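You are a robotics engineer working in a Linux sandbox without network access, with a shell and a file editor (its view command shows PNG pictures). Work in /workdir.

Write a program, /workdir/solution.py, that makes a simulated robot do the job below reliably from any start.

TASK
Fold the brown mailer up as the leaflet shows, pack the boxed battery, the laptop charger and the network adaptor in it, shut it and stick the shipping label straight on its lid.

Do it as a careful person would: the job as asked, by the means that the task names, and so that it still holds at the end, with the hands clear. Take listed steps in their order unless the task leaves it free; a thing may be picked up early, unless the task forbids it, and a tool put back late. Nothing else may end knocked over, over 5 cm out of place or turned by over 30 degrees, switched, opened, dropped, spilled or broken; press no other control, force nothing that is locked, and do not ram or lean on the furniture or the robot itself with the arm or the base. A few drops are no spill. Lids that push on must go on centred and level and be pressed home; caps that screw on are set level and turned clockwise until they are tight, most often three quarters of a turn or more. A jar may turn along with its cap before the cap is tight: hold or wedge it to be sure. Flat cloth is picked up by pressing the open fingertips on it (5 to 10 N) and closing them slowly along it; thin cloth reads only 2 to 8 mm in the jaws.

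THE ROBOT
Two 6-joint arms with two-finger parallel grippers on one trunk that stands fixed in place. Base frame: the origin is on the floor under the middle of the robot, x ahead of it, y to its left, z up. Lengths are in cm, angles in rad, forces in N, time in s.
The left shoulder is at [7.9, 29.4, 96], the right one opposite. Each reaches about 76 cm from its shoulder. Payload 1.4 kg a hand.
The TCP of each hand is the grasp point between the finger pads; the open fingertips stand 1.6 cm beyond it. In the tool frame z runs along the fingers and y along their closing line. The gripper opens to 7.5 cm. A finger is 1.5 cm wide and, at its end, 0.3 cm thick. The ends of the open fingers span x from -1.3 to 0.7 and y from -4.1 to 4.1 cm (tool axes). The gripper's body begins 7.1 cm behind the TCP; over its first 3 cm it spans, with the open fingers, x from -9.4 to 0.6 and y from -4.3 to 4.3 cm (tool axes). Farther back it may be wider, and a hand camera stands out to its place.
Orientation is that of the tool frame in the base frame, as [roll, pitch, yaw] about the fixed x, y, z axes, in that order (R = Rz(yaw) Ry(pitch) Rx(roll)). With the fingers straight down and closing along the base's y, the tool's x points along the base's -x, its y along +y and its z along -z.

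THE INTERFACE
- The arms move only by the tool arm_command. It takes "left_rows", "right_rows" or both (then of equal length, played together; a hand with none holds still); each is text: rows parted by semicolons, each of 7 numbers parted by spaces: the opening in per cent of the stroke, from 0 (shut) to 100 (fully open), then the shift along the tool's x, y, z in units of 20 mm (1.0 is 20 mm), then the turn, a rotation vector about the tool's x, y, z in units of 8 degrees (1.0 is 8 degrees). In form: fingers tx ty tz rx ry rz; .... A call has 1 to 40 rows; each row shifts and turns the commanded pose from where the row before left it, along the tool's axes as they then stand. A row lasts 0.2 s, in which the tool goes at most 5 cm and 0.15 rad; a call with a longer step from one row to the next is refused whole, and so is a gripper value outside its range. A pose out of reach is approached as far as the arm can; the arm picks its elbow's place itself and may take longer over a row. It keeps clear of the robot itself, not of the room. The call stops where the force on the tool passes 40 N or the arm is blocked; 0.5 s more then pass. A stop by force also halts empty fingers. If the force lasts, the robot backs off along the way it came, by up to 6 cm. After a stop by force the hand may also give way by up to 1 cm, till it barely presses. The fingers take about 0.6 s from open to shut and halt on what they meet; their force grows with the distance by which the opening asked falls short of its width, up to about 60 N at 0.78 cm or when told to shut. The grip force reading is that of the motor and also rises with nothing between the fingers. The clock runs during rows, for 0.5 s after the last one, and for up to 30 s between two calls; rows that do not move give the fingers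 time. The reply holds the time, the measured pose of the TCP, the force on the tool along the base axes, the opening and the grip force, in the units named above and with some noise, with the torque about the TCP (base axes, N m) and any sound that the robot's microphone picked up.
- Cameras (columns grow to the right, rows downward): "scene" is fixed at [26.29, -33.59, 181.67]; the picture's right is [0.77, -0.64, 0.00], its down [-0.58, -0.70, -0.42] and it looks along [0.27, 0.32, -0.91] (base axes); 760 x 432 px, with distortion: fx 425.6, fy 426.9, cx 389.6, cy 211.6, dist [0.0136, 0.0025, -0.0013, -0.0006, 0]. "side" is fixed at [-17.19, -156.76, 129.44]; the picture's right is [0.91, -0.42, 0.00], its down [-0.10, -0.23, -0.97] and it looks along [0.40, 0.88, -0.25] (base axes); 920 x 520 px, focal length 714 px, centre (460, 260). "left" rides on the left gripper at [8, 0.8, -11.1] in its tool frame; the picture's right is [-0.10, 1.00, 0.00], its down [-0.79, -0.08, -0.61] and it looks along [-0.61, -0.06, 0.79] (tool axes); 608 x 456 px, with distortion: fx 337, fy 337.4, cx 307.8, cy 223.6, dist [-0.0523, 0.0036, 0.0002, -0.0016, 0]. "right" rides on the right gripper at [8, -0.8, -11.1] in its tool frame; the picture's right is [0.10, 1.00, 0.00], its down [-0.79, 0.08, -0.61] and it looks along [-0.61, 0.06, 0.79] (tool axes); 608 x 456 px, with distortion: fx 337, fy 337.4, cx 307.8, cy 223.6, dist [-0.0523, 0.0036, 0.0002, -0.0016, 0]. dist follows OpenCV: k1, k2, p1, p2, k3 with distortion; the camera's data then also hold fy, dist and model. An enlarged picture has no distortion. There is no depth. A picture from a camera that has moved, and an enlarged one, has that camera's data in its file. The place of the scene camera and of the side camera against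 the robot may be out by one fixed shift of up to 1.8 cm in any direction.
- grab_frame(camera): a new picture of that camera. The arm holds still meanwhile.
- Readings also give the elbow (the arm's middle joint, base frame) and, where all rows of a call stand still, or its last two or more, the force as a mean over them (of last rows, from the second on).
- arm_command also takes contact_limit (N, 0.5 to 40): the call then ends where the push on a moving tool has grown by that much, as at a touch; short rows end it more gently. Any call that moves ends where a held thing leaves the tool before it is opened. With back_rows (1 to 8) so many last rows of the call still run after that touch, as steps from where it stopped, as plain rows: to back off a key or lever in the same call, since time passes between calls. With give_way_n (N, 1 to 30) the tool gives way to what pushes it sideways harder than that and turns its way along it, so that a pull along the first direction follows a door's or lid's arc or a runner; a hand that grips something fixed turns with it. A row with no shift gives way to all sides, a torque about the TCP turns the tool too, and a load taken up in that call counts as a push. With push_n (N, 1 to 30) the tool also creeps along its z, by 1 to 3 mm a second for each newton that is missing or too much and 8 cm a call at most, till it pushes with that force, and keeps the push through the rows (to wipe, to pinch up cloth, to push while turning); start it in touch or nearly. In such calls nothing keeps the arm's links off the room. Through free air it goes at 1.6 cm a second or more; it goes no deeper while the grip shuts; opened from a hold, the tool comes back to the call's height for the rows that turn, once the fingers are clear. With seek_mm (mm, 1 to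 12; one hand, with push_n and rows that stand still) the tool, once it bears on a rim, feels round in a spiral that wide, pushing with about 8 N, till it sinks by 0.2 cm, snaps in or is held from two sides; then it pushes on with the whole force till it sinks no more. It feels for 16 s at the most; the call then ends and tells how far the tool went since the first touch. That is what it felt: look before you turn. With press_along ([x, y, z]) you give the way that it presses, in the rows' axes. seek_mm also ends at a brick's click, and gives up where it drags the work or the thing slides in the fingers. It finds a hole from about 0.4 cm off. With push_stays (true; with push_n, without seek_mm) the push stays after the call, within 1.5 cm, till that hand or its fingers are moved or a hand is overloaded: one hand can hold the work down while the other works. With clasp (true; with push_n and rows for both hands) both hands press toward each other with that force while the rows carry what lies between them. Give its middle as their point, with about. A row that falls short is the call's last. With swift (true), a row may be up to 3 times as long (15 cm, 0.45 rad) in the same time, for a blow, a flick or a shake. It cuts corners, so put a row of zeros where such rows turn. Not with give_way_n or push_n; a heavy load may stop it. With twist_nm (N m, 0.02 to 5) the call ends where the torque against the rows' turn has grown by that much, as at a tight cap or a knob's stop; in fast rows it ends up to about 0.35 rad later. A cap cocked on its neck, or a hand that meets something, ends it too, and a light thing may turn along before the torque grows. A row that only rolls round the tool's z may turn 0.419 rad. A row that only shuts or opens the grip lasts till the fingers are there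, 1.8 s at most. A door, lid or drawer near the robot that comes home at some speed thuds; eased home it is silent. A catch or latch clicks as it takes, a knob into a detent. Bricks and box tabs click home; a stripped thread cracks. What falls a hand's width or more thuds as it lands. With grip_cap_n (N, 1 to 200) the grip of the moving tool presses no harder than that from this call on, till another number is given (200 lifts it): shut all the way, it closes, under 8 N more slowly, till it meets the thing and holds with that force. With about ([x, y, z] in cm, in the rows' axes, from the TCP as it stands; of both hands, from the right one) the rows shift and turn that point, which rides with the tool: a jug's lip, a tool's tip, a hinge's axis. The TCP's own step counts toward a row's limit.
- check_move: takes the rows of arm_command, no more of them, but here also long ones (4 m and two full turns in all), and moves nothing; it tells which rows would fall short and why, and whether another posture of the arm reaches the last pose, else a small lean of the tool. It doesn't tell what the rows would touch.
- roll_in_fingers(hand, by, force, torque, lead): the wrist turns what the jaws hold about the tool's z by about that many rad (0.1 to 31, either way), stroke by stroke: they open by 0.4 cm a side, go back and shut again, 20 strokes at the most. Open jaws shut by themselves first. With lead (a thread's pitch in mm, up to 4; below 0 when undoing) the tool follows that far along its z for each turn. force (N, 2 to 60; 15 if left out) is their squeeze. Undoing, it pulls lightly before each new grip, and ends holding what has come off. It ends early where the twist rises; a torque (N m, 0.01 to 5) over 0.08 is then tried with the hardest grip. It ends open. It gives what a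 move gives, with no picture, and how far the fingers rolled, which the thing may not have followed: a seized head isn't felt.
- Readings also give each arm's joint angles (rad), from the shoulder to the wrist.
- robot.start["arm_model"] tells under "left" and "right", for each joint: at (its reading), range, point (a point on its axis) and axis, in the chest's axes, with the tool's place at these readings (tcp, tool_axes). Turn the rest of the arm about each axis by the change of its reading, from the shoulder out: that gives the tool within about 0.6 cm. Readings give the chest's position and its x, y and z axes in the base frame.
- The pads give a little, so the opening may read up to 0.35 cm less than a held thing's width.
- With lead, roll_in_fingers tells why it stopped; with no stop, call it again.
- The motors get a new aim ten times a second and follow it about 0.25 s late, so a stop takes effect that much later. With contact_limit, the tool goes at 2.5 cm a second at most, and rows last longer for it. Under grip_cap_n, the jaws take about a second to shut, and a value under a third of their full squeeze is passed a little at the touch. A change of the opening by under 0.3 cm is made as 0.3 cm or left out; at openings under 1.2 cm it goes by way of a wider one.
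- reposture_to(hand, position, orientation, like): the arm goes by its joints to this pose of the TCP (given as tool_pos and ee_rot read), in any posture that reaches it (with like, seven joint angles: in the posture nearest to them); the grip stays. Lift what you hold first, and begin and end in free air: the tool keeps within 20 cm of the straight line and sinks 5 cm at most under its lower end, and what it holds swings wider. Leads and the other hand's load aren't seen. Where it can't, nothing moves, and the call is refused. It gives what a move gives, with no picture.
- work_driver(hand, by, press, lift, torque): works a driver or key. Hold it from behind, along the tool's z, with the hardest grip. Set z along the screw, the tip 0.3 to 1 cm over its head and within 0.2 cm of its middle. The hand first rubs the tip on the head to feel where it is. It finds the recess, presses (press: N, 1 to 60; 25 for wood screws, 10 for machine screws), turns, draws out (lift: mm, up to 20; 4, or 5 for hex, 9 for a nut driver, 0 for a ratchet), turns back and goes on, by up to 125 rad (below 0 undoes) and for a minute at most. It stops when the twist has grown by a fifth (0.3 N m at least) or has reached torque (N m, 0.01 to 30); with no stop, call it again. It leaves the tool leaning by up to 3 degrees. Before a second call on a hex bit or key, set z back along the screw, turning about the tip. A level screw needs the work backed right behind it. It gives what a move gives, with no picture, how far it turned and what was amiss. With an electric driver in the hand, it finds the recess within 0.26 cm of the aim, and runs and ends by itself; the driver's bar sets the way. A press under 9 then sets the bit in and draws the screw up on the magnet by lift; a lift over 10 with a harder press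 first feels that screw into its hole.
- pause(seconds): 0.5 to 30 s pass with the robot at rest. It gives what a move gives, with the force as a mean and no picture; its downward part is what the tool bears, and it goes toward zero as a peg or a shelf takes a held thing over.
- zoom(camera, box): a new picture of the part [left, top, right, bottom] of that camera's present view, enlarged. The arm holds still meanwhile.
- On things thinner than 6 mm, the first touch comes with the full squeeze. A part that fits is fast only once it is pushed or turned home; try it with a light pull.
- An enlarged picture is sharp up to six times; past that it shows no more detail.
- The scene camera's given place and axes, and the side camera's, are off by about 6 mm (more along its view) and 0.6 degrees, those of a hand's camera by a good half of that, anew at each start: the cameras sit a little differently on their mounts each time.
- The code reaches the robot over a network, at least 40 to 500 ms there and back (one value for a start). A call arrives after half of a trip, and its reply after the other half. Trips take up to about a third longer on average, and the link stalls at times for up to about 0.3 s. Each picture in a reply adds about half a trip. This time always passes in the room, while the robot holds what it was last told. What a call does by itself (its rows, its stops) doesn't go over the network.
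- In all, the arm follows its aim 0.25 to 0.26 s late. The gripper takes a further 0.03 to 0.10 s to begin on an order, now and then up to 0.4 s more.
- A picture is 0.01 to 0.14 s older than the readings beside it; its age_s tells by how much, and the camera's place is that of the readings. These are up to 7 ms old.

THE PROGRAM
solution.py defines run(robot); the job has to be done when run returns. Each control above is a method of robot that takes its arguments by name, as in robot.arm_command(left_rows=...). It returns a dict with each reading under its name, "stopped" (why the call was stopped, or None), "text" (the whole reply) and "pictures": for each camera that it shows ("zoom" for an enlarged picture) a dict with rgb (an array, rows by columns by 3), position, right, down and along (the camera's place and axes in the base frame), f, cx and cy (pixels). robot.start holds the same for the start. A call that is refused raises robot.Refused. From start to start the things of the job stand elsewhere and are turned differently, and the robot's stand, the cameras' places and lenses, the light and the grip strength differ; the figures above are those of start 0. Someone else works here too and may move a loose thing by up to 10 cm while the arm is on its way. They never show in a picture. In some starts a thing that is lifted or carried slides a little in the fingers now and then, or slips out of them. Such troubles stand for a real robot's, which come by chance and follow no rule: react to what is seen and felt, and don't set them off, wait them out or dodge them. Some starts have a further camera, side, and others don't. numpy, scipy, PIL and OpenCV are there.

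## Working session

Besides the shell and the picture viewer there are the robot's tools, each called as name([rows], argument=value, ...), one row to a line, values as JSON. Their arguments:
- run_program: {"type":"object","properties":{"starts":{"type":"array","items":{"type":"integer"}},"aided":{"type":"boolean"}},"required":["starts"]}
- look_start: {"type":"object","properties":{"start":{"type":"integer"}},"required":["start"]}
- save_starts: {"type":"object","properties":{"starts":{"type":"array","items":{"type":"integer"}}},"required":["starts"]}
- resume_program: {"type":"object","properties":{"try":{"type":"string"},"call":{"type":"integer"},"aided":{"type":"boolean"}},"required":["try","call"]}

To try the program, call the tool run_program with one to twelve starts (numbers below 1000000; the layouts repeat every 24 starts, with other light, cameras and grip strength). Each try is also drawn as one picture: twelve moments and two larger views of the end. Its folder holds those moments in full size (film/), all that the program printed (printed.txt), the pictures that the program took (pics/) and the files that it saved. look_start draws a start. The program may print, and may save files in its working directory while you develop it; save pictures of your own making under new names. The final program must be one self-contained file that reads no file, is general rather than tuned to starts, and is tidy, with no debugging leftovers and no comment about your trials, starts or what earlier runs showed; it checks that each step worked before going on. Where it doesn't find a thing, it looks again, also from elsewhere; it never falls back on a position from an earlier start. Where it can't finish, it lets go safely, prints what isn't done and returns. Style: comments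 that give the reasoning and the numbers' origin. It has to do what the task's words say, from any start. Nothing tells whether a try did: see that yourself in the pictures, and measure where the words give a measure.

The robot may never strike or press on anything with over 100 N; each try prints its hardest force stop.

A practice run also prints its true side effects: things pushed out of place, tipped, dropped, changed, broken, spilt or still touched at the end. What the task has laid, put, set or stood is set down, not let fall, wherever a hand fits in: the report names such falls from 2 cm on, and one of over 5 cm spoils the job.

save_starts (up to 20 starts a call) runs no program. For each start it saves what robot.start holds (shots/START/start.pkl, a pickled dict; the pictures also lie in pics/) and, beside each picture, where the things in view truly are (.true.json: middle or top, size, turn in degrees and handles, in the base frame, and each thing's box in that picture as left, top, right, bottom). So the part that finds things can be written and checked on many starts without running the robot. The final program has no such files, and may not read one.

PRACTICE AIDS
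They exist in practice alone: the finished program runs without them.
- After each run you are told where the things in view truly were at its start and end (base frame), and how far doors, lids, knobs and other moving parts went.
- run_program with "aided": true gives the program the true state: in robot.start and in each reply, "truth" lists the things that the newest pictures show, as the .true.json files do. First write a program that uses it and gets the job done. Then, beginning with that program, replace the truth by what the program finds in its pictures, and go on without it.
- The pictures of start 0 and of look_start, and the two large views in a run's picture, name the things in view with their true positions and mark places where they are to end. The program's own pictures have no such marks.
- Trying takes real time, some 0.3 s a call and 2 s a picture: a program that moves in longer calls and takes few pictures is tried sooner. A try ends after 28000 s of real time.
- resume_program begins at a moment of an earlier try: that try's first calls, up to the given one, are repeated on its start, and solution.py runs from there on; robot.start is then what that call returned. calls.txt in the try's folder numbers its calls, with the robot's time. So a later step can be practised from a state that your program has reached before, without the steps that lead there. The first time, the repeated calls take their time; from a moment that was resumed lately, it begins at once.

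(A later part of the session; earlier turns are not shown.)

View /workdir/runs/113_start3/film.png

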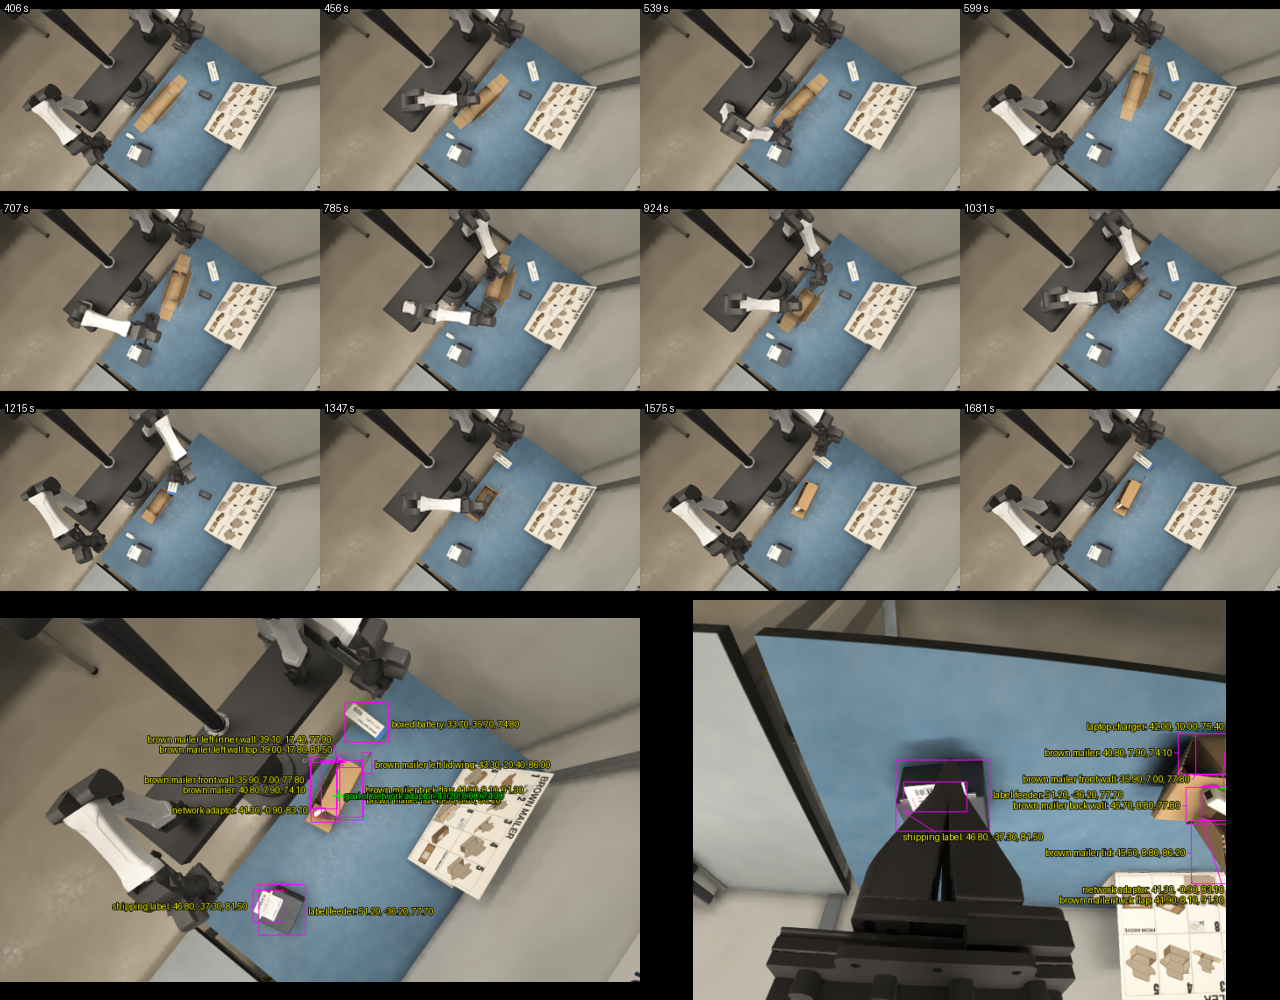

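```bash
cd /workdir; cat src/30_motion.py src/40_cell.py src/50_hand.py src/70_close.py
```

```text
# ---------------------------------------------------------------------------
# Moving the arms. Their joints are springs, so a push is made by commanding
# each joint past its place by the torque wanted over its stiffness.
# ---------------------------------------------------------------------------
STIFFNESS = np.array([80.0, 80.0, 80.0, 10.0, 10.0, 10.0])  # N m/rad, from the tool's give against the table
TIP = np.array([0.0, 0.0, 1.6])
STROKE = 0.075  # cm of opening for one per cent
NO_PUSH = np.zeros(6)
LEVERS = np.array([45.0, 45.0, 35.0, 22.0, 18.0, 12.0])  # about how many cm the hand goes for a radian of each joint


def jacobian(side, q):
    """Metres that the fingertips move, and hundredths of a radian that they turn, for a radian of each joint."""
    frames = chain(side, q)
    tip = apply(frames[-1], TIP)
    axes = np.array([F[:3, :3] @ axis for F, axis in zip(frames, JOINT_AXES)])
    return np.hstack([np.cross(axes, [tip - F[:3, 3] for F in frames[:6]]), axes]).T / 100


def wrench(T, force, point):
    """A force at a point of the tool, as a force at the fingertips and a moment (N cm)."""
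    return np.concatenate([force, np.cross(T[:3, :3] @ (point - TIP), force)])


class Calibration:
    """How an arm truly stands: zero errors of its joints, a small tilt and shift of its foot,
    and the seat of its camera. The spreads follow the errors that the robot's description names."""
    SPREAD = np.array([rad(2)] * 6 + [rad(0.7)] * 2 + [0.7] * 3 + [rad(0.25)] * 3 + [0.2] * 3)

    def __init__(self, side, x=np.zeros(17)):
        self.side, self.x, self.offsets = side, x, x[:6]
        self.foot = shifted(about(SHOULDER[side], [x[6], x[7], 0]), x[8:11])
        self.seat = pose(rot(x[11:14]), x[14:17])

    def true_pose(self, reading):
        return self.foot @ chain(self.side, solve_arm(self.side, reading)[0] + self.offsets)[-1]

    def camera_pose(self, reading, given):
        return self.true_pose(reading) @ inv(reading) @ given @ self.seat

    def command(self, T, push):
        q = solve_arm(self.side, inv(self.foot) @ T)[0] - self.offsets
        if push.any():
            q = q + jacobian(self.side, q).T @ push / STIFFNESS
        return chain(self.side, np.clip(q, JOINT_LOW + 0.02, JOINT_HIGH - 0.02))[-1]


class Halted(Trouble):
    """The robot ended a move early."""


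class Arms:
    """A waypoint is a true tool pose, or a tuple of that, a push (N; None for none) and perhaps an opening (%)."""

    def __init__(self, robot):
        self.robot, self.reply, self.clicked = robot, robot.start, False
        self.astray = set()  # arms whose commanded pose is no longer known exactly
        self.cal = {s: Calibration(s) for s in SIDES}
        self.cmd = {s: self.reading(s) for s in SIDES}
        self.aim = dict(self.cmd)
        self.push = {s: NO_PUSH for s in SIDES}
        self.opening = {s: min(self.width(s) / STROKE, 100) for s in SIDES}

    def reading(self, side):
        R = Rotation.from_euler("xyz", self.reply[side + "_ee_rot"]).as_matrix()
        return pose(R, self.reply[side + "_tool_pos"])

    def at(self, side):
        return self.cal[side].true_pose(self.reading(side))

    def lag(self, side, tip=TIP):
        """From where a point of the tool is to where it should be."""
        return apply(self.aim[side], tip) - apply(self.at(side), tip)

    def width(self, side):
        return self.reply[side + "_gripper_width"]

    def calibrate(self, side, cal):
        self.cal[side] = cal
        self.aim[side] = cal.true_pose(self.cmd[side])

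    def note(self, reply):
        self.reply = reply
        self.clicked |= bool(re.search("heard.*click", reply["text"]))

    def wait(self, seconds):
        self.note(self.robot.pause(seconds=seconds))

    def relax(self, side):
        """Rows are steps from the last command, which is unknown after a stop; this names an absolute pose again."""
        T = self.reading(side)
        self.astray.discard(side)
        try:
            self.note(self.robot.reposture_to(hand=side, position=T[:3, 3].tolist(),
                                              orientation=Rotation.from_matrix(T[:3, :3]).as_euler("xyz").tolist()))
        except self.robot.Refused:
            pass
        self.cmd[side], self.aim[side], self.push[side] = T, self.cal[side].true_pose(T), NO_PUSH

    def steps(self, side, waypoints, speed, opening=None):
        """Waypoints cut up into (pose, push, opening) for each row of 0.2 s."""
        out, A, F = [], self.aim[side], self.push[side]
        g = self.opening[side] if opening is None else opening
        for waypoint in waypoints:
            B, G, h = (*waypoint, g)[:3] if isinstance(waypoint, tuple) else (waypoint, None, g)
            G = NO_PUSH if G is None else np.concatenate([G, np.zeros(6 - len(G))])
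            n = math.ceil(max(np.linalg.norm(B[:3, 3] - A[:3, 3]) / (speed * 0.2), np.linalg.norm((G - F)[:3]) / 2.5,
                              np.linalg.norm(rotvec(A[:3, :3].T @ B[:3, :3])) / min(0.13, 0.03 + speed * 0.01),
                              abs(h - g) / 12, 1) - 1e-6)
            out += [(blend(A, B, t), F + (G - F) * t, g + (h - g) * t) for t in np.arange(1, n + 1) / n]
            A, F, g = B, G, h
        return out

    def send(self, todo, options):
        """One call with as many of the steps as fit; gives the number of the step that each row belongs to."""
        rows, owners = {s: [] for s in todo[0]}, []
        for k, step in enumerate(todo):
            goals = {s: self.cal[s].command(T, push) for s, (T, push, _) in step.items()}
            # The interface takes 40 rows of up to 5 cm and 0.15 rad.
            n = math.ceil(max(max(np.linalg.norm(D[:3, 3]) / 4.5, np.linalg.norm(rotvec(D[:3, :3])) / 0.14, 1)
                              for D in (inv(self.cmd[s]) @ goal for s, goal in goals.items())))
            if owners and len(owners) + n > 40:
                break
            for s, goal in goals.items():
                for left in range(n, 0, -1):
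                    D = inv(self.cmd[s]) @ blend(self.cmd[s], goal, 1 / left)
                    row = [np.clip(step[s][2], 0, 100), *(D[:3, 3] / 2.0), *(rotvec(D[:3, :3]) / rad(8))]
                    rows[s].append(" ".join("%.5f" % v for v in row))
                    self.cmd[s] = self.cmd[s] @ D
                self.cmd[s] = goal
                self.aim[s], self.push[s], self.opening[s] = step[s]
            owners += [k] * n
        self.note(self.robot.arm_command(**{s + "_rows": ";".join(r) for s, r in rows.items()}, **options))
        return owners

    def play(self, plans, carrying=False, **options):
        todo = [{s: plan[min(k, len(plan) - 1)] for s, plan in plans.items()}
                for k in range(max(map(len, plans.values())))]
        while todo:
            owners = self.send(todo, options)
            # The robot trims rows that come near its own body. A little of that does no harm to the soft arm's work.
            trimmed = [float(cm) for cm in re.findall(r"short by ([\d.]+) cm", self.reply["text"])]
            self.astray.update(plans if trimmed else ())
            stopped = self.reply["stopped"] or ("a row fell short" if max(trimmed, default=0) > 1.5 else None)
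            if not stopped:
                todo = todo[owners[-1] + 1:]
            elif "left the tool" in stopped and not carrying:
                # The robot takes a panel that springs off a finger for a lost load. Both arms then stand
                # where they stopped, so the idle one has to take up its push again.
                row = re.search(r"row (\d+)", stopped)
                done = owners[min(int(row.group(1)), len(owners)) - 1 if row else -1]
                idle = {s: (self.aim[s], self.push[s], self.opening[s]) for s in SIDES}
                todo = [{**idle, **step} for step in todo[done:]]
                self.cmd = {s: self.reading(s) for s in SIDES}
            else:
                for s in SIDES:
                    self.relax(s)
                raise Halted(stopped)

    def move(self, side, waypoints, speed=15, opening=None, **options):
        self.play({side: self.steps(side, waypoints, speed, opening)}, **options)

    def move_both(self, waypoints_of, speed=15, opening=None):
        self.play({s: self.steps(s, waypoints_of(s), speed, opening) for s in SIDES})

    def set_opening(self, side, opening, rows=3, **options):
        self.move(side, [(self.aim[side], self.push[side])] * rows, opening=opening, **options)

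    def settle(self, side, **options):
        """Take out the arm's sag and the lag from its friction; gives the push that does it."""
        for _ in range(2):
            lag = self.lag(side)
            if np.linalg.norm(lag) > 0.15:
                self.move(side, [(self.aim[side], self.push[side][:3] + lag * (2, 2, 3.5))] * 2, **options)
        return self.push[side][:3]

    def balls(self, side):
        """Where the arm is now."""
        return arm_balls(side, solve_arm(side, self.at(side))[0], hand_balls(side, self.width(side) / STROKE))


# ---------------------------------------------------------------------------
# The work cell: what is known to lie where, looking at it, and getting round it
# ---------------------------------------------------------------------------
def home_pose(side, y=36):
    """High up in front of the arm's own shoulder, where it hides little of the table."""
    return pose(frame([0.2, 0, -1], [-1, 0, 0]), (27, y if side == "left" else -y, 97))


class Cell:
    def __init__(self, robot):
        self.robot, self.arms = robot, Arms(robot)
        self.rng = np.random.default_rng(0)
        self.overhead = View(robot.start["pictures"]["scene"])
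        self.overhead_error = np.zeros(6)
        self.table = (20.0, 90.0, -60.0, 60.0)  # least and greatest x and y
        self.B, self.angles = None, dict.fromkeys(CREASES, 0.0)
        self.items, self.label, self.leaflet = {}, None, []
        self.locked, self.packed = [], []  # the end walls that have clicked home, and the items in the mailer
        self.pinching, self.pinched = None, None  # the hand that holds the mailer, and by which panel
        self.holding = None  # the hand that carries an item
        self.needs = []  # pairs of a side and a pose at the mailer that the present step calls for

    # ----- pictures -----
    def overhead_pose(self, given, error):
        return shifted(about(given[:3, 3], error[:3]), error[3:]) @ given

    def mask_robot(self, view, own=None):
        for side in SIDES:
            upper = placed(chain(side, solve_arm(side, self.arms.at(side))[0])[1], UPPER_ARM)
            view.hide(np.vstack([self.arms.balls(side), upper]) + (0, 0, 0, 0.1 if side == own else 0.8))
        if own:
            view.clear[max(0, round(view.c[1] + 0.31 * view.f[1])):] = 0  # the gripper's rails
        return view

    def look_down(self, points=None):
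        """A picture from the scene camera, enlarged to these points."""
        if points is None:
            view = View(self.robot.grab_frame(camera="scene")["pictures"]["scene"])
        else:
            pixels = self.overhead.project(points, self.overhead_pose(self.overhead.T, self.overhead_error))
            low = np.clip(pixels.min(0) - 8, 0, self.overhead.size - 40)
            high = np.clip(pixels.max(0) + 8, low + 40, self.overhead.size)
            view = View(self.robot.zoom(camera="scene", box=[*low.tolist(), *high.tolist()])["pictures"]["zoom"])
        view.given, view.whole = view.T, points is None
        view.T = self.overhead_pose(view.given, self.overhead_error)
        return self.mask_robot(view)

    def look_from(self, side):
        """A picture from a hand's camera, once the arm has come to rest."""
        self.arms.wait(0.5)
        view = View(self.robot.grab_frame(camera=side)["pictures"][side])
        view.given, view.reading = view.T, self.arms.reading(side)
        view.T = self.arms.cal[side].camera_pose(view.reading, view.given)
        return self.mask_robot(view, side)

    # ----- keeping clear -----
    def fixtures(self):
        return self.leaflet + ([] if self.label is None else feeder_parts(self.label))

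    def obstacles(self, without=()):
        parts = self.fixtures() + [(FEEDER, pose())]  # a stand-in on the floor, so that there is always one
        if "label" in without:
            parts = [part for part in parts if part[0] is not LABEL]
        if self.B is not None and "mailer" not in without:
            parts += mailer_parts(self.B, self.angles)
        return planes_of(parts + [p for name, T in self.items.items() if name not in without for p in item_parts(name, T)])

    def clearance(self, side, opening, without=(), load=None, working=False):
        """A function that tells how far the arm stays from everything, given its joint angles.
        At work the fingertips may touch the table, gaps near them count for more, and the other arm is left out."""
        planes, other = self.obstacles(without), self.arms.balls(OTHER[side])
        hand = np.vstack([hand_balls(side, opening)] + ([] if load is None else [load]))
        from_tips = np.linalg.norm(np.abs(hand[:, :3] - TIP) - (0, opening * STROKE / 2, 0), axis=1)
        from_tips = np.pad(from_tips, (0, len(WRIST) + len(WRIST_LINK) + len(FOREARM)), constant_values=99)
        weight = 1 / np.clip(from_tips / 8, 0.3, 1) if working else 1

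        def gap(q):
            balls = arm_balls(side, q, hand)
            _, y, z, r = balls.T
            table = z - r - TABLE_Z + 9 * working * (from_tips < 2)
            # Walls and furniture may stand right beside the table.
            room = 6 + min((y - r).min() - self.table[2], self.table[3] - (y + r).max())
            return min((np.minimum(gaps(balls, planes), table) * weight).min(), gap_to_trunk(balls) + 1, room,
                       np.inf if working else gap_between(balls, other) - 2)
        return gap

    def rater(self, side, opening, without=()):
        """A function that rates working poses by their least margin (cm; 1 rad to a joint's end counts as 15)."""
        gap = self.clearance(side, opening, without, working=True)

        def rate(poses):
            solved = [solve_arm(side, T) for T in poses]
            room = 15 * min(room for _, room in solved)
            return room if room < 0 else min(room, *(gap(q) for q, _ in solved))
        return rate

    def go(self, side, T, opening=None, margin=2.5, speed=22, without=(), load=None):
        """Through free air to a pose, along straight lines in joint space, which never leave the arm's reach."""
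        opening = self.arms.opening[side] if opening is None else opening
        if side in self.arms.astray:
            self.arms.relax(side)
        gap, start = self.clearance(side, opening, without, load), self.arms.aim[side]
        ends = [solve_arm(side, E)[0] for E in (start, T)]
        if solve_arm(side, T)[1] < 0:
            raise Trouble("the %s hand can't reach its work" % side)
< truncated lines 289-304 >
..., 80):
            nodes += [nodes[self.rng.integers(len(nodes))] + self.rng.normal(0, 8, 6) / LEVERS for _ in range(extra)]
            nodes = ends + [q for q in nodes[2:] if solve_arm(side, chain(side, q)[-1])[1] > 0.1 and free(q)]
            route = route or cheapest_route(nodes, LEVERS, lambda a, b: all(map(free, line(a, b, 1.5))))
        if route is None:
            raise Trouble("the %s hand finds no free way" % side)
        waypoints = []
        for a, b in zip(route, route[1:]):
            # The arm cuts corners, so it rests for a row at each.
            waypoints += [chain(side, q)[-1] for q in (*line(a, b, speed * 0.19), b)]
        self.arms.move(side, waypoints + [T], speed, opening, carrying=load is not None)
        if np.linalg.norm(self.arms.lag(side)) > 2:
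            self.arms.relax(side)
            raise Halted("the %s hand did not get where it was sent" % side)

    def go_home(self, side):
        if np.linalg.norm(self.arms.aim[side] - home_pose(side)) > 0.1:
            self.go(side, home_pose(side), speed=25)

    def back_off(self):
        """After trouble: let go of everything, and draw both hands out along their fingers and away."""
        self.pinching = None
        for side in SIDES:
            for _ in range(3):
                try:
                    if self.holding == side:
                        self.holding, T = None, self.arms.aim[side]
                        if self.arms.width(side) > 1:
                            down = UP * (TABLE_Z + 0.7 - apply(T, TIP)[2])
                            self.arms.move(side, [shifted(T, down)], 3, contact_limit=12)
                    if self.arms.aim[side][2, 3] < TABLE_Z + 21:
                        self.arms.move(side, [self.arms.at(side)], 6)
                        if self.arms.width(side) > 0.15:
                            self.arms.set_opening(side, min(self.arms.width(side) / STROKE + 15, 100))
                        T = self.arms.aim[side]
                        self.arms.move(side, [shifted(T, -T[:3, 2] * 3), shifted(T, UP * 2 - T[:3, 2] * 6)], 6)
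                    self.go_home(side)
                    break
                except Trouble:
                    continue


# ---------------------------------------------------------------------------
# Working at the mailer. It is symmetric, so every move is written for the
# right hand in the mailer's frame and is mirrored for the left one. The leans
# come from a search for the most room between hand, panels and joint limits.
# ---------------------------------------------------------------------------
MIRROR, FLIP = np.diag([-1.0, 1, 1, 1]), np.diag([1.0, -1, 1, 1])
X, Y = np.eye(3)[:2]
UPRIGHT = {"front": 89, "back": 89}


def axes(tx, ty, az):
    """A lean: the fingers point down, swung tx degrees toward +X and ty toward +Y;
    the camera stands toward the front (az = 0), the right (90) or the left (-90)."""
    return rot([rad(ty), -rad(tx), 0]) @ frame(-UP, [math.sin(rad(az)), -math.cos(rad(az)), 0])


def tool(point, lean, tip=TIP):
    """The tool's pose that brings a point of it, by default the fingertips, to a point."""
    R = axes(*lean) if np.ndim(lean) == 1 else lean
    return pose(R, point - R @ tip)


def one_finger(point, lean, opening, toward):
    """The same for the pad of the finger that stands toward a direction."""
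    return tool(point, lean, TIP + Y * opening * STROKE / 2 * np.sign(tool(point, lean)[:3, 1] @ toward))


def on_panel(name, point, angles):
    return apply(panel_frames(angles)[name], point)


def mirror(side, T):
    return T if side == "right" else MIRROR @ T @ FLIP


class Hand:
    def __init__(self, cell, side):
        self.cell, self.arms, self.side = cell, cell.arms, side

    @property
    def other(self):
        return Hand(self.cell, OTHER[self.side])

    @property
    def aim(self):
        return mirror(self.side, inv(self.cell.B) @ self.arms.aim[self.side])

    @property
    def at(self):
        return mirror(self.side, inv(self.cell.B) @ self.arms.at(self.side))

    def lag(self, tip=TIP):
        return apply(self.aim, tip) - apply(self.at, tip)

    def own(self, part):
        return self.side + " " + part

    def placed(self, waypoint):
        if not isinstance(waypoint, tuple):
            return self.cell.B @ mirror(self.side, waypoint)
        T, push, *opening = waypoint
        if push is not None:
            push = np.reshape(push, (-1, 3))
            push = push * (1 if self.side == "right" else np.array([[-1, 1, 1], [1, -1, -1]])[:len(push)])
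            push = (push @ self.cell.B[:3, :3].T).ravel()
        return (self.placed(T), push, *opening)

    def move(self, waypoints, speed=15, opening=None, **options):
        self.arms.move(self.side, [self.placed(w) for w in waypoints], speed, opening, **options)

    def go(self, T, opening, **options):
        if solve_arm(self.side, self.placed(T))[1] < 0:
            self.cell.needs.append((self.side, T))  # the next try begins by making room for it
        self.cell.go(self.side, self.placed(T), opening, **options)

    def set_opening(self, opening, rows=3, **options):
        self.arms.set_opening(self.side, opening, rows, **options)

    def draw_off(self, step, speed=12):
        """Take the push off, then step away."""
        self.move([self.aim, shifted(self.aim, step)], speed)

    def leave(self, step):
        self.draw_off(step)
        self.cell.go_home(self.side)

    def press(self, T, force, opening=0, above=4):
        """Hold the card down on the table with the fingertips."""
        self.go(shifted(T, UP * above), opening, margin=1.5)
        self.move([shifted(T, UP * 1.2), T, (T, -force * UP)], 6)


class Fold:
    """Turning a crease with fingertips that bear on one point of a panel beyond it. The moment (N cm) is what
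    the crease resists with at a right angle. Card springs back to about 0.57 of the angle it was bent to."""

    def __init__(self, crease, panel, point, leans, moment, rest=(), tip=TIP):
        self.crease, self.panel, self.point, self.leans, self.tip = crease, panel, point, leans, tip
        self.rest = dict(rest)
        _, pivot, axis, _ = PANELS[crease]
        self.force = moment / abs(np.cross([*axis, 0], np.subtract(point, [*pivot, 0]))[2])

    def frame(self, angle):
        return panel_frames({**self.rest, self.crease: angle})[self.panel]

    def pose(self, angle):
        point = apply(self.frame(angle), self.point)
        point[2] = max(point[2], 0.25)
        return tool(point, between(angle, list(self.leans), list(self.leans.values())), self.tip)

    def at(self, angle, effort):
        return self.pose(angle), self.frame(angle)[:3, 2] * self.force * effort

    def sweep(self, *marks):
        """Waypoints every 6 degrees through marks of (angle, share of the moment)."""
        return [self.at(*mark) for a, b in zip(marks, marks[1:])
                for mark in np.linspace(a, b, int(abs(b[0] - a[0]) / 6) + 2)]

    def lead(self, hand, first, last, efforts, most=14):
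        """A sweep in stages, each of which adds to the push what the hand lagged behind in the one before."""
        extra = np.zeros(3)

        def pushed(angle):
            T, push = self.at(angle, np.interp(angle, *efforts))
            push = push + self.frame(angle)[:3, :3] @ extra
            return T, push * min(1, most / np.linalg.norm(push))

        stages = np.linspace(first, last, math.ceil(abs(last - first) / 15) + 1)
        for a, b in zip(stages, stages[1:]):
            for attempt in range(3):
                hand.move([pushed(c) for c in (np.linspace(a, b, 4)[1:] if attempt == 0 else [b])], 8)
                lag = hand.lag(self.tip) @ self.frame(b)[:3, :3]
                extra += 2 * (lag - np.clip(lag, -0.15, 0.15))
                if np.linalg.norm(lag) < 0.6:
                    break


def until(cell, what, done, attempt, look, tries=3):
    """Do a step, look at what came of it, and do it again if need be."""
    for count in range(tries):
        try:
            attempt(count)
        except Trouble as trouble:
            note("again", what, trouble)
            cell.back_off()
        look()
        if done():
            return
    raise Trouble("could not " + what)


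def fold_until(cell, what, least, others, attempt, tries=3):
    """The same for a step that has to leave some creases at no less than some angles, and may move others."""
    def done():
        return least() if callable(least) else all(cell.angles[name] >= angle for name, angle in least.items())

    def with_room(count):
        if count:
            make_room(cell, cell.needs)
        attempt(count)

    until(cell, what, done, with_room, lambda: inspect(cell, others if callable(least) else [*least, *others]), tries)


# ---------------------------------------------------------------------------
# Leaflet steps 6 to 9: tuck flap and wings are bent, and the lid is shut with
# the wings inside the end walls and the flap inside the front wall
# ---------------------------------------------------------------------------
FLAP_OVER = Fold("flap", "flap", (4, 27.2, -0.6), {0: (0, 36, -12), 90: (8, 46, -15)}, 22, {**UPRIGHT, "lid": 20})


def lean_lid(hand, angle):
    hand.move([(on_lid(a), -8 * UP) for a in np.linspace(hand.cell.angles["lid"], angle, 5)[1:]], 6)
    hand.cell.angles["lid"] = angle


def fold_flap(cell, hand):
    lean_lid(hand.other, 20)
    first = cell.angles["flap"] - 15
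    hand.go(shifted(FLAP_OVER.pose(first), UP * 4), 0, margin=1.5)
    hand.move([FLAP_OVER.pose(first)], 10)
    FLAP_OVER.lead(hand, first, 135, ((0, 45, 90, 140), (0.2, 0.75, 1, 1.3)))
    cell.arms.wait(3)
    say(hand, "apex")
    hand.move(FLAP_OVER.sweep((135, 1), (60, 0)), 10)
    cell.angles["flap"] = 77
    hand.draw_off((3, -3, 2))


def wing_fold(lid):
    return Fold("right wing", "right wing", (14.2, 16.6, -0.6), {0: (-68, 35, -30)}, 11, {**UPRIGHT, "lid": lid})


def fold_wing(cell, hand):
    fold, first = wing_fold(cell.angles["lid"]), min(cell.angles[hand.own("wing")] - 20, 40)
    hand.go(shifted(fold.pose(first), X * 4), 0, margin=1.5)
    hand.move([fold.pose(first)], 10)
    hand.move(fold.sweep((first, 0), (first + 40, 0.5), (90, 1), (125, 1.5)), 7)
    cell.arms.wait(2)
    say(hand, "apex")
    hand.move(fold.sweep((125, 1), (55, 0)), 10)
    cell.angles[hand.own("wing")] = 70
    hand.leave(X * 5)


def bend_flap_and_wing(cell, hand, count):
    pinch(hand.other, "lid")
    # Bent forward, the lid will stand about upright by itself.
    lean_lid(hand.other, 30)
    if cell.angles["flap"] < 60:
        fold_flap(cell, hand)
    lean_lid(hand.other, 0)
    if cell.angles[hand.own("wing")] < 55:
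        fold_wing(cell, hand)
    cell.go_home(hand.side)


def bend_second_wing(cell, hand, count):
    pinch(hand.other)
    fold_wing(cell, hand)


def astride_wing(lid, wing, effort=0.0, gap=0.0):
    """One finger on the outside of the wing and one on the back of the lid."""
    frames = panel_frames({**UPRIGHT, "lid": lid, "right wing": wing})
    p, q = apply(frames["right wing"], (13.82, 17.9, -0.2)), apply(frames["lid"], (6.8, 20, -0.3 - gap))
    across, along = unit(q - p), axes(-60, 20, 0)[:, 2]
    along = unit(along - across * (along @ across))
    x = np.cross(across, along)
    push = frames["right wing"][:3, 2] * 2.3 * effort + frames["lid"][:3, 2] * np.interp(lid, (0, 30), (0, 1))
    return tool((p + q) / 2, frame(along, x * np.sign(x[2]))), push, min(100, np.linalg.norm(q - p) / STROKE)


def astride_flap(lid, front, behind, push):
    """One finger at a point in front of the flap's crease, the other on the lid, some way behind that crease."""
    back = on_panel("lid", (0, 21.68 - behind, -0.2), {**UPRIGHT, "lid": lid})
    d = back - front
    return (tool((front + back) / 2, rot(X * math.atan2(d[2], d[1])) @ axes(-45, 0, 90)), push,
            min(100, np.linalg.norm(d) / STROKE))


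def on_flap(lid, flap, beyond):
    return on_panel("flap", (0, 21.68 + beyond, -0.2), {**UPRIGHT, "lid": lid, "flap": flap})


def lid_push(lid, force):
    return panel_frames({**UPRIGHT, "lid": lid})["lid"][:3, 2] * force


# The fingers squeeze the flap in far enough to pass the front wall, then the front one slides off it.
TUCK_START = [astride_flap(lid, on_flap(lid, flap, beyond), behind, (0, -1, -1.5))
              for lid, flap, beyond, behind in ((36, 90, 4.9, 3.6), (36, 105, 4.9, 4), (38, 118, 4.8, 4.2))]
TUCK_HOME = [astride_flap(lid, np.array(front), 4.2, lid_push(lid, force)) for lid, front, force in (
    (48, on_flap(48, 118, 4.6), 3), (58, on_flap(58, 116, 3.8), 4), (66, on_flap(66, 111, 3), 5),
    (76, (0, -5.1, 8.6), 6), (84, (0, -5.4, 8.8), 7), (90, (0, -5.5, 9), 9))]
OVER_FLAP = one_finger(on_panel("lid", (0, 18.48, -0.2), {**UPRIGHT, "lid": 30}),
                       rot(X * rad(-15)) @ axes(-45, 0, 90), 100, Y)


def shut_lid(cell, hand, count):
    """Both hands guide the wings in; then one holds them so while the other takes the flap."""
    hands, lid = {s: Hand(cell, s) for s in SIDES}, cell.angles["lid"]

    def both(waypoints, speed):
        cell.arms.move_both(lambda s: [hands[s].placed(w) for w in waypoints], speed)

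    near, _, opening = astride_wing(lid, 80, 0, 0.8)
    for each in hands.values():
        each.go(shifted(near, (8, 0, 2.4)), opening)
    both([shifted(near, (1.5, 0, 0.45))], 10)
    both([astride_wing(lid, 82, 0.5, 0.6), astride_wing(lid, 98, 1, 0.3)], 4)
    say(hand, "wings")
    both([astride_wing(a, 98, 1) for a in np.linspace(lid, 36, 4)[1:]], 4)
    say(hand, "36")
    hand.move([hand.aim], opening=100)
    hand.move([hand.aim @ pose(p=-UP * 7), shifted(OVER_FLAP, (9, 0, 6)), shifted(OVER_FLAP, (3, 0, 4)), OVER_FLAP])
    hand.move(TUCK_START, 4)
    say(hand, "flap")
    hand.other.move([hand.other.aim], opening=100)
    hand.other.draw_off(hand.other.aim[:3, 2] * -9)
    hand.move(TUCK_HOME, 4)
    cell.arms.wait(3)
    say(hand, "home")
    cell.angles.update({"lid": 91, "flap": 90, "left wing": 90, "right wing": 90})
    hand.leave(UP * 8)
    cell.go_home(hand.other.side)


def close_up(cell):
    hand = Hand(cell, "right")
    make_room(cell, [("left", shifted(on_lid(cell.angles["lid"]), WAY_OFF["lid"])), ("right", FLAP_OVER.pose(0)), ("right", FLAP_OVER.pose(135)),
                     ("right", TUCK_HOME[-1][0]), ("right", on_front_wall(88))] + label_needs(cell)
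              + [(side, T) for side in SIDES for T in (shifted(wing_fold(0).pose(-20), X * 4),
                                                       shifted(astride_wing(36, 98)[0], X * 6))], "left")
    fold_until(cell, "bend the tuck flap", {"flap": 60, "right wing": 55}, [], lambda n: bend_flap_and_wing(cell, hand, n))
    fold_until(cell, "bend the left wing", {"left wing": 55}, ["lid"], lambda n: bend_second_wing(cell, hand.other, n))
    unpinch(cell)
    fold_until(cell, "shut the lid", {"lid": 86}, ["flap", "left wing", "right wing"], lambda n: shut_lid(cell, hand, n))
```

```bash
cd /workdir; cat src/80_label.py src/65_pack.py src/56_place.py
```

```text
# ---------------------------------------------------------------------------
# Leaflet step 10: the label
# ---------------------------------------------------------------------------
PEEL_EDGE, STRIP = -1.27, 2.53  # in the label's frame, and by how much the label juts out over it
LABEL_PLACE = pose(p=(1.5, 0, 7.45))  # on the lid, as the leaflet draws it


def on_label(skew, way):
    """The pads 1.3 cm deep on a corner of the label's free strip, for it peels only from a corner.
    They are turned in their own plane by the skew, and the camera stands toward one way."""
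    point = np.array([-2.45 - 0.9 * max(math.tan(rad(skew)), 0), -3.15, 0])
    return mirror(way, about(point, UP * rad(skew)) @ tool(point, (0, 90, 90)) @ pose(p=UP * 0.7))


def bent_up(pitch, y=PEEL_EDGE):
    return about(np.array([0, y, 0]), -X * rad(pitch))


def label_approach(cell):
    """The pitch, skew and way round to take the label with: as flat and as straight as the arm allows."""
    rate = cell.rater("right", 50, ["label", "mailer"])

    def worth(choice):
        pitch, skew, way = choice
        T = cell.label @ bent_up(pitch) @ on_label(skew, way)
        return (min(rate([T, T @ pose(p=-UP * 3), shifted(T, UP * 6)]), 1.5)
                - 0.02 * abs(skew - 5) - 0.02 * pitch - 0.7 * (way == "left"))

    return max(itertools.product(range(15, 56, 5), range(-30, 31, 5), SIDES), key=worth)


def label_needs(cell):
    G = on_label(*label_approach(cell)[1:])
    return [("right", LABEL_PLACE @ bent_up(pitch) @ G @ pose(p=-UP * back)) for pitch, back in ((30, 0), (58, 5))]


def take_label(cell):
    """Pinch the label and peel it off the feeder; gives the hand's pose in the label's frame."""
    arms, (pitch, skew, way) = cell.arms, label_approach(cell)
    G, rate = on_label(skew, way), cell.rater("right", 50)
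    looks = [cell.label @ bent_up(steep) @ G @ pose(p=(4, 0, -11)) for steep in range(80, 44, -5)]
    cell.go("right", max(looks, key=lambda T: min(rate([T]), 1.5)), 50)
    L = find_label(cell.look_from("right"), cell.label[:2, 3], 2)
    if L is None:
        raise Trouble("the label is not where it was")
    note("label", pitch, skew, way, perr(L, true_pose_of("label")))
    T = L @ bent_up(pitch) @ G

    def closing(angle, play=0.0):
        # The glue keeps the strip's edge from sliding on the lower pad, so the hand draws back as the strip bends up.
        return (T @ pose(p=UP * STRIP * (1 - math.cos(rad(angle)))), push,
                2 * (STRIP * math.sin(rad(angle)) + play) / STROKE)

    push = None
    around, _, opening = closing(pitch, 0.9)
    cell.go("right", around @ pose(p=-UP * 3), opening, margin=1.5, speed=10)
    push = np.clip(arms.settle("right"), -4, 4)
    arms.move("right", [(around, push)] * 2, 5)
    arms.move("right", [closing(angle) for angle in range(pitch, 19, -10)] + [(T, push)], 4)
    arms.set_opening("right", 0, 5, grip_cap_n=200)
    error = level(inv(L @ bent_up(pitch)) @ arms.at("right") @ inv(G))
    note("  shut", apply(inv(L @ bent_up(pitch)) @ arms.at("right"), TIP), arms.width("right"))
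    # The feeder tips at about 14 N. As long as the label is on it, it holds the hand down.
    for force in (5, 8, 11):
        arms.move("right", [(T, push + UP * force)] * 2, 4)
        note("  lift", force, "%.1f" % arms.lag("right")[2])
        if arms.lag("right")[2] < -1:
            arms.move("right", [shifted(T, L[:3, :3] @ (0, -2, 9))], 6)
            return flat_pose(*error) @ G
    arms.move("right", [(T, push), (T, push), (T, push, opening), (T, push), T @ pose(p=-UP * 6)], 5)
    raise Trouble("the label stays on the feeder")


def stick_label(cell, G):
    arms, place = cell.arms, cell.B @ LABEL_PLACE
    # Held straight, the label comes down far edge first, so that is where it has to be aimed.
    cell.go("right", shifted(place @ bent_up(25, 3.8) @ G, UP * 4), speed=12, load=placed(inv(G), np.column_stack([LABEL.rim, np.ones(len(LABEL.rim))])))
    G = label_in_hand(cell, G)
    touching = place @ bent_up(25, 3.8) @ G
    arms.move("right", [shifted(touching, UP * 2.5)], 5)
    push = arms.settle("right")
    arms.move("right", [(touching, push)] + [(shifted(place @ bent_up(pitch) @ G, UP * 0.3), push)
                                             for pitch in (30, 40, 50, 58)], 4)
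    T = place @ bent_up(58) @ G
    arms.move("right", [(T, push), (T, -7 * UP)], 3)
    arms.wait(2)
    off = shifted(T, T[:3, 1] * np.sign(T[2, 1]) * 0.4)
    arms.move("right", [T, (off, None, 14), off, off])
    arms.move("right", [off @ pose(p=-UP * 5)], 3)


def press_label(cell, place):
    for x, y in itertools.product((0, -2.5, 2.5), (2.5, 0, -2.6)):
        T = place @ tool((x, y, 0), (-15, 10, 45))
        cell.arms.move("right", [shifted(T, UP * 2), T, (T, -9 * UP), (T, -9 * UP), T, shifted(T, UP * 2)], 8, 0)


# ---------------------------------------------------------------------------
# Packing
# ---------------------------------------------------------------------------
LID_BACK = Fold("lid", "lid", (7, 20.2, 0.55), {0: (-46, 52, 63)}, -24, UPRIGHT)
# Where each item is let go in the mailer's frame (x, y, z, turn): the battery fills the bottom, and the charger
# and the adaptor lie side by side on it. Beside the battery the fingers touch the walls before it is quite down.
BERTHS = {"battery": (0, 0, 0.8, 0), "charger": (-2.6, 0.2, 2.1, 0), "adaptor": (5.3, 0.2, 2.1, 90)}


def lean_lid_back(cell, hand, count):
    pinch(hand.other)
    first = LID_BACK.pose(cell.angles["lid"] + 15)
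    hand.go(shifted(first, (5, -5, 2)), 0)
    hand.move([first])
    hand.move(LID_BACK.sweep((cell.angles["lid"] + 15, 0), (cell.angles["lid"], 0), (-30, 1), (-48 - 8 * count, 1.2)), 8)
    cell.arms.wait(3)
    say(hand, "apex")
    hand.move(LID_BACK.sweep((-48, 1), (-5, 0)), 12)
    cell.angles["lid"] = -20
    hand.leave((5, -6, 2))


def open_wide(cell):
    """The upright lid would be in the way of a hand that reaches into the box."""
    hand = Hand(cell, "right")
    make_room(cell, [("left", on_front_wall(88)), ("right", LID_BACK.pose(-48)), ("right", LID_BACK.pose(15))]
              + [(side, tool((0, 0, 2), (-15, 0, 90))) for side in SIDES], "left")
    fold_until(cell, "open the lid", lambda: cell.angles["lid"] < -11, ["lid", "back"], lambda n: lean_lid_back(cell, hand, n))
    unpinch(cell)


def berth(cell, name, turn=0):
    x, y, z, yaw = BERTHS[name]
    return cell.B @ flat_pose(x, y, rad(yaw + turn), z)


def put_in(cell, name):
    arms, best = cell.arms, (-9, None)
    for (worth, side, G), turn in itertools.product(pick_options(cell, name, cell.items[name]), (0, 180)):
        T = berth(cell, name, turn) @ G
        # Inside the box the fingers have no room to spare, so the pose is rated from higher up.
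        margin = min(cell.rater(side, ITEM_SIZES[name][1] / STROKE, [name])([shifted(T, UP * 3), shifted(T, UP * 9)]) + 1,
                     15 * solve_arm(side, T)[1])
        if margin > 1.1 and min(margin, 2) + worth > best[0]:
            best = (min(margin, 2) + worth, side, G, T)
    if best[1] is None:
        box = Floor(cell, [(block(46, 36, 1), cell.B)])
        return put_aside(cell, name, box, box)
    _, side, G, T = best
    pick_up(cell, name, side, G)
    # The lid leans back, so the way in is straight down from just above the walls.
    above = shifted(T, UP * (9.8 - BERTHS[name][2]) - cell.B[:3, 1] * 0.5)
    cell.go(side, above, margin=1.5, speed=14, load=as_load(name, G))
    push = arms.settle(side, carrying=True) * (1, 1, 0)
    say(Hand(cell, side), "over")
    check_load(cell, name, side, G)
    arms.move(side, [(shifted(T, UP * 6), push), (T, push), (T, push)], 4, carrying=True)
    say(Hand(cell, side), "down")
    if arms.lag(side)[2] < -1.2:
        arms.move(side, [above], 5, carrying=True)
        raise Trouble("the %s did not go in" % name)
    let_go(cell, side, (ITEM_SIZES[name][1] + (0.35 if name == "battery" else 0.6)) / STROKE)
    cell.packed.append(name)
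    check_packed(cell, name, side)
    cell.go_home(side)


def pack(cell, name):
    def attempt(count):
        locate(cell, name)
        put_in(cell, name)

    until(cell, "pack the " + name, lambda: name in cell.packed, attempt, lambda: inspect(cell, []), 8)


# ---------------------------------------------------------------------------
# Making room: before each step the mailer is brought to a place where the
# hands can do that step, and the items are moved out of their way
# ---------------------------------------------------------------------------
PIVOT = pose(p=(0, 3, 0))  # the blank needs the least room when it turns about this point
NOTCH = np.array([12.9, 12.55, 0.1])  # between a back ear and a wing, where the gap is 2.6 cm wide


def low_rim(angles):
    rim = rim_of(mailer_parts(pose(), angles))[::2]
    return rim[rim[:, 2] < 9]


def work_balls(B, needs):
    """The arms at the poses that a step needs (pairs of a side and a pose), and their room to the joints' ends."""
    solved = [(side, *solve_arm(side, B @ mirror(side, T))) for side, T in needs]
    return (np.vstack([arm_balls(side, q, hand_balls(side, 20)) for side, q, _ in solved]),
            15 * min(room for _, _, room in solved))


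def best_place(cell, needs, lenience=0.0):
    """The place with the best margins for a step, and what it is worth; the present one if that is nearly as good."""
    floor, planes, rim = Floor(cell, cell.fixtures()), planes_of(cell.fixtures()), low_rim(cell.angles)

    def worth(B):
        # The front crease has to lie on the table. A finger that starts just off the table would catch on its edge.
        margin = min(floor.gap(apply(B, rim)), floor.inside(apply(B, [(-10, -4.9, 0), (10, -4.9, 0)])) + 1.5)
        if cell.angles["front"] < 10:
            margin = min(margin, abs(floor.inside(apply(B, (0, -12.9, 0)))) + 0.6)
        if margin > 0:
            balls, room = work_balls(B, needs)
            margin = min(margin, room, gap_to_trunk(balls) + 1.5, gaps(balls, planes).min())
        return min(margin, 3) - 0.02 * np.linalg.norm((level(B) - (41, 0, -math.pi / 2)) * (1, 1, 20))

    here = worth(cell.B)
    if here > 2 - lenience:
        return cell.B, here
    places = [flat_pose(x, y, rad(yaw), TABLE_Z) for x in np.arange(36, 46, 1.5) for y in np.arange(-10, 18, 2.5)
              for yaw in range(-110, -64, 7)]
    best = max(places, key=worth)
    return (cell.B, here) if here > worth(best) - 0.7 - lenience else (best, worth(best))


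def notches(B, signs):
    return {side: apply(B, NOTCH * (sign, 1, 1)) for side, sign in zip(SIDES, signs)}


def slide_path(cell, goal):
    """Closely spaced poses that take the mailer to the goal, past the feeder and the leaflet."""
    floor, rim, flat = Floor(cell, cell.fixtures()), low_rim(cell.angles), cell.angles["front"] < 20
    start, end = level(cell.B @ PIVOT), level(goal @ PIVOT)

    def pose_at(node):
        return flat_pose(*node, TABLE_Z) @ inv(PIVOT)

    def margin(node):
        B = pose_at(node)
        least = min(floor.gap(apply(B, rim)), floor.inside(apply(B, (0, 6 * flat, 0))) - 2)
        if not flat:
            return least
        tips = np.array(list(notches(B, (1, -1)).values()))
        reach = cdist(tips[:, :2], [s[:2] for s in SHOULDER.values()])
        return min(least, floor.inside(tips) - 0.5, floor.gap(tips) - 3,
                   66 - min(reach.diagonal().max(), reach[::-1].diagonal().max()))

    def line(a, b):
        return np.linspace(a, b, math.ceil(np.linalg.norm((b - a)[:2]) / 1.4 + abs(b - a)[2] / 0.09) + 1)[1:]

    turn = wrap(end[2] - start[2])
    for wanted, turn in itertools.product((2.5, 1.2, 0.4), (turn, turn - math.copysign(2 * math.pi, turn))):
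        end[2] = start[2] + turn
        tight = [margin(start), margin(end)]

        def free(node):
            return margin(node) > min(wanted, *(g - 0.6 + 0.1 * np.linalg.norm((node - e) * (1, 1, 15))
                                                for g, e in zip(tight, (start, end))))

        spots = [np.array([x, y, start[2] + turn * t]) for x in range(36, 57, 4) for y in range(-12, 13, 4)
                 for t in np.linspace(0, 1, 2 + int(abs(turn) / 0.7))]
        route = cheapest_route([start, end] + list(filter(free, spots)), (1, 1, 15), lambda a, b: all(map(free, line(a, b))))
        if route:
            return [cell.B] + [pose_at(node) for a, b in zip(route, route[1:]) for node in line(a, b)]
    raise Trouble("there is no room to slide the mailer")


def slide_blank(cell, path):
    """The fingertips of both hands stand in the blank's two notches and take it along, as far as they can reach."""
    best = ((1, 0), None)
    for signs in ((1, -1), (-1, 1)):
        options = {side: [] for side in SIDES}
        for side, turn in itertools.product(SIDES, (0, 45, -45, 90, -90)):
            rate, points = cell.rater(side, 0, ["mailer"]), np.array([notches(B, signs)[side] for B in path])
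            ways = [unit(points[min(k + 2, len(path) - 1)] - points[max(k - 2, 0)] + 1e-6) for k in range(len(path))]
            poses = [trailing(side, point, way, turn) for point, way in zip(points, ways)]
            options[side].append((poses, ways, [rate([T]) for T in poses],
                                  [arm_balls(side, solve_arm(side, T)[0], hand_balls(side, 0))[::2] for T in poses]))
        for left, right in itertools.product(*options.values()):
            apart = [gap_between(a, b) - 6 for a, b in zip(left[3], right[3])]
            margins = np.minimum.accumulate(np.min([left[2], right[2], apart], 0))
            count = int((margins > 0.8).sum())
            if (count, margins[count - 1]) > best[0]:
                best = ((count, margins[count - 1]), {s: list(zip(*o[:2]))[:count] for s, o in zip(SIDES, (left, right))})
    (count, _), track = best
    if count < 2:
        raise Trouble("the hands can't reach the blank")
    note("slide", count, len(path), "%.1f" % best[0][1])
    arms, blank = cell.arms, mailer_parts(cell.B, {})
    for side in SIDES:
        cell.go(side, shifted(track[side][0][0], UP * 4), 0)
    if cell.look_down(corners_of(blank)).agreement(blank, "card", 0.7)[1] > 0.5:
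        arms.move_both(lambda s: [shifted(track[s][0][0], UP)], 5)
        level_push = {s: arms.settle(s) * (1, 1, 0) for s in SIDES}
        arms.move_both(lambda s: [(track[s][0][0], level_push[s] - UP * force) for force in (0, 6)], 5)
        [say(Hand(cell, s), "down") for s in SIDES]
        # They have to bear on the table, or they would ride over the card. The push ahead makes up for their drag.
        arms.move_both(lambda s: [(T, 4 * (way - UP)) for T, way in track[s] + track[s][-1:] * 2], 8)
        cell.B = path[count - 1]
        [say(Hand(cell, s), "slid") for s in SIDES]
        arms.move_both(lambda s: [arms.at(s), shifted(arms.at(s), UP * 5)], 6)
    for side in SIDES:
        cell.go_home(side)


def slide_by_wall(cell, path, side):
    hand = Hand(cell, side)
    pinch(hand)
    held = on_front_wall(88)
    cell.arms.move(side, [B @ mirror(side, shifted(held, UP * 0.2)) for B in path + path[-1:] * 2], 8)
    cell.B = path[-1]
    hand.move([(held, -15 * UP)])


def make_room(cell, needs, holder=None):
    cell.needs, slides = needs, 0
    for _ in range(12):
        # A slide ends within about 1 cm and 4 degrees, so there is no use in asking for the very best place.
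        goal, worth = best_place(cell, needs, 0.4 * min(slides, 3))
        if goal is not cell.B or worth < 1.5: note("place", pp(cell.B), "->", pp(goal), "%.1f" % worth)
        path = [goal] if goal is cell.B else slide_path(cell, goal)
        balls = work_balls(goal, needs)[0]
        swept = [(slab, B @ T) for B in path for slab, T in mailer_parts(pose(), cell.angles) if T[2, 3] < 9]
        busy = Floor(cell, swept, balls[balls[:, 2] - balls[:, 3] < TABLE_Z + 3.5])
        in_the_way = [name for name, T in cell.items.items() if busy.gap(rim_of(item_parts(name, T))) < 1.2]
        try:
            if in_the_way:
                unpinch(cell)
                # The ends of the blank and the hands that fold them will need this much.
                wanted = Floor(cell, [(block(68, 32, 1), goal), (block(40, 30, 1), goal @ pose(p=Y * 15))])
                name = max(in_the_way, key=lambda name: len(pick_options(cell, name, cell.items[name])) > 0)
                note("aside", name, pp(cell.items[name]))
                put_aside(cell, name, busy, wanted)
                locate(cell, name)
                continue
            if goal is cell.B:
                return
            slides += 1
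            if cell.angles["front"] < 20:
                slide_blank(cell, path)
            else:
                slide_by_wall(cell, path, cell.pinching or holder or "left")
        except Trouble as trouble:
            note("again", trouble)
            cell.back_off()
            for name in set(ITEM_SIZES) - set(cell.packed):
                locate(cell, name)
        inspect(cell, [])
    raise Trouble("could not make room for the hands")
```

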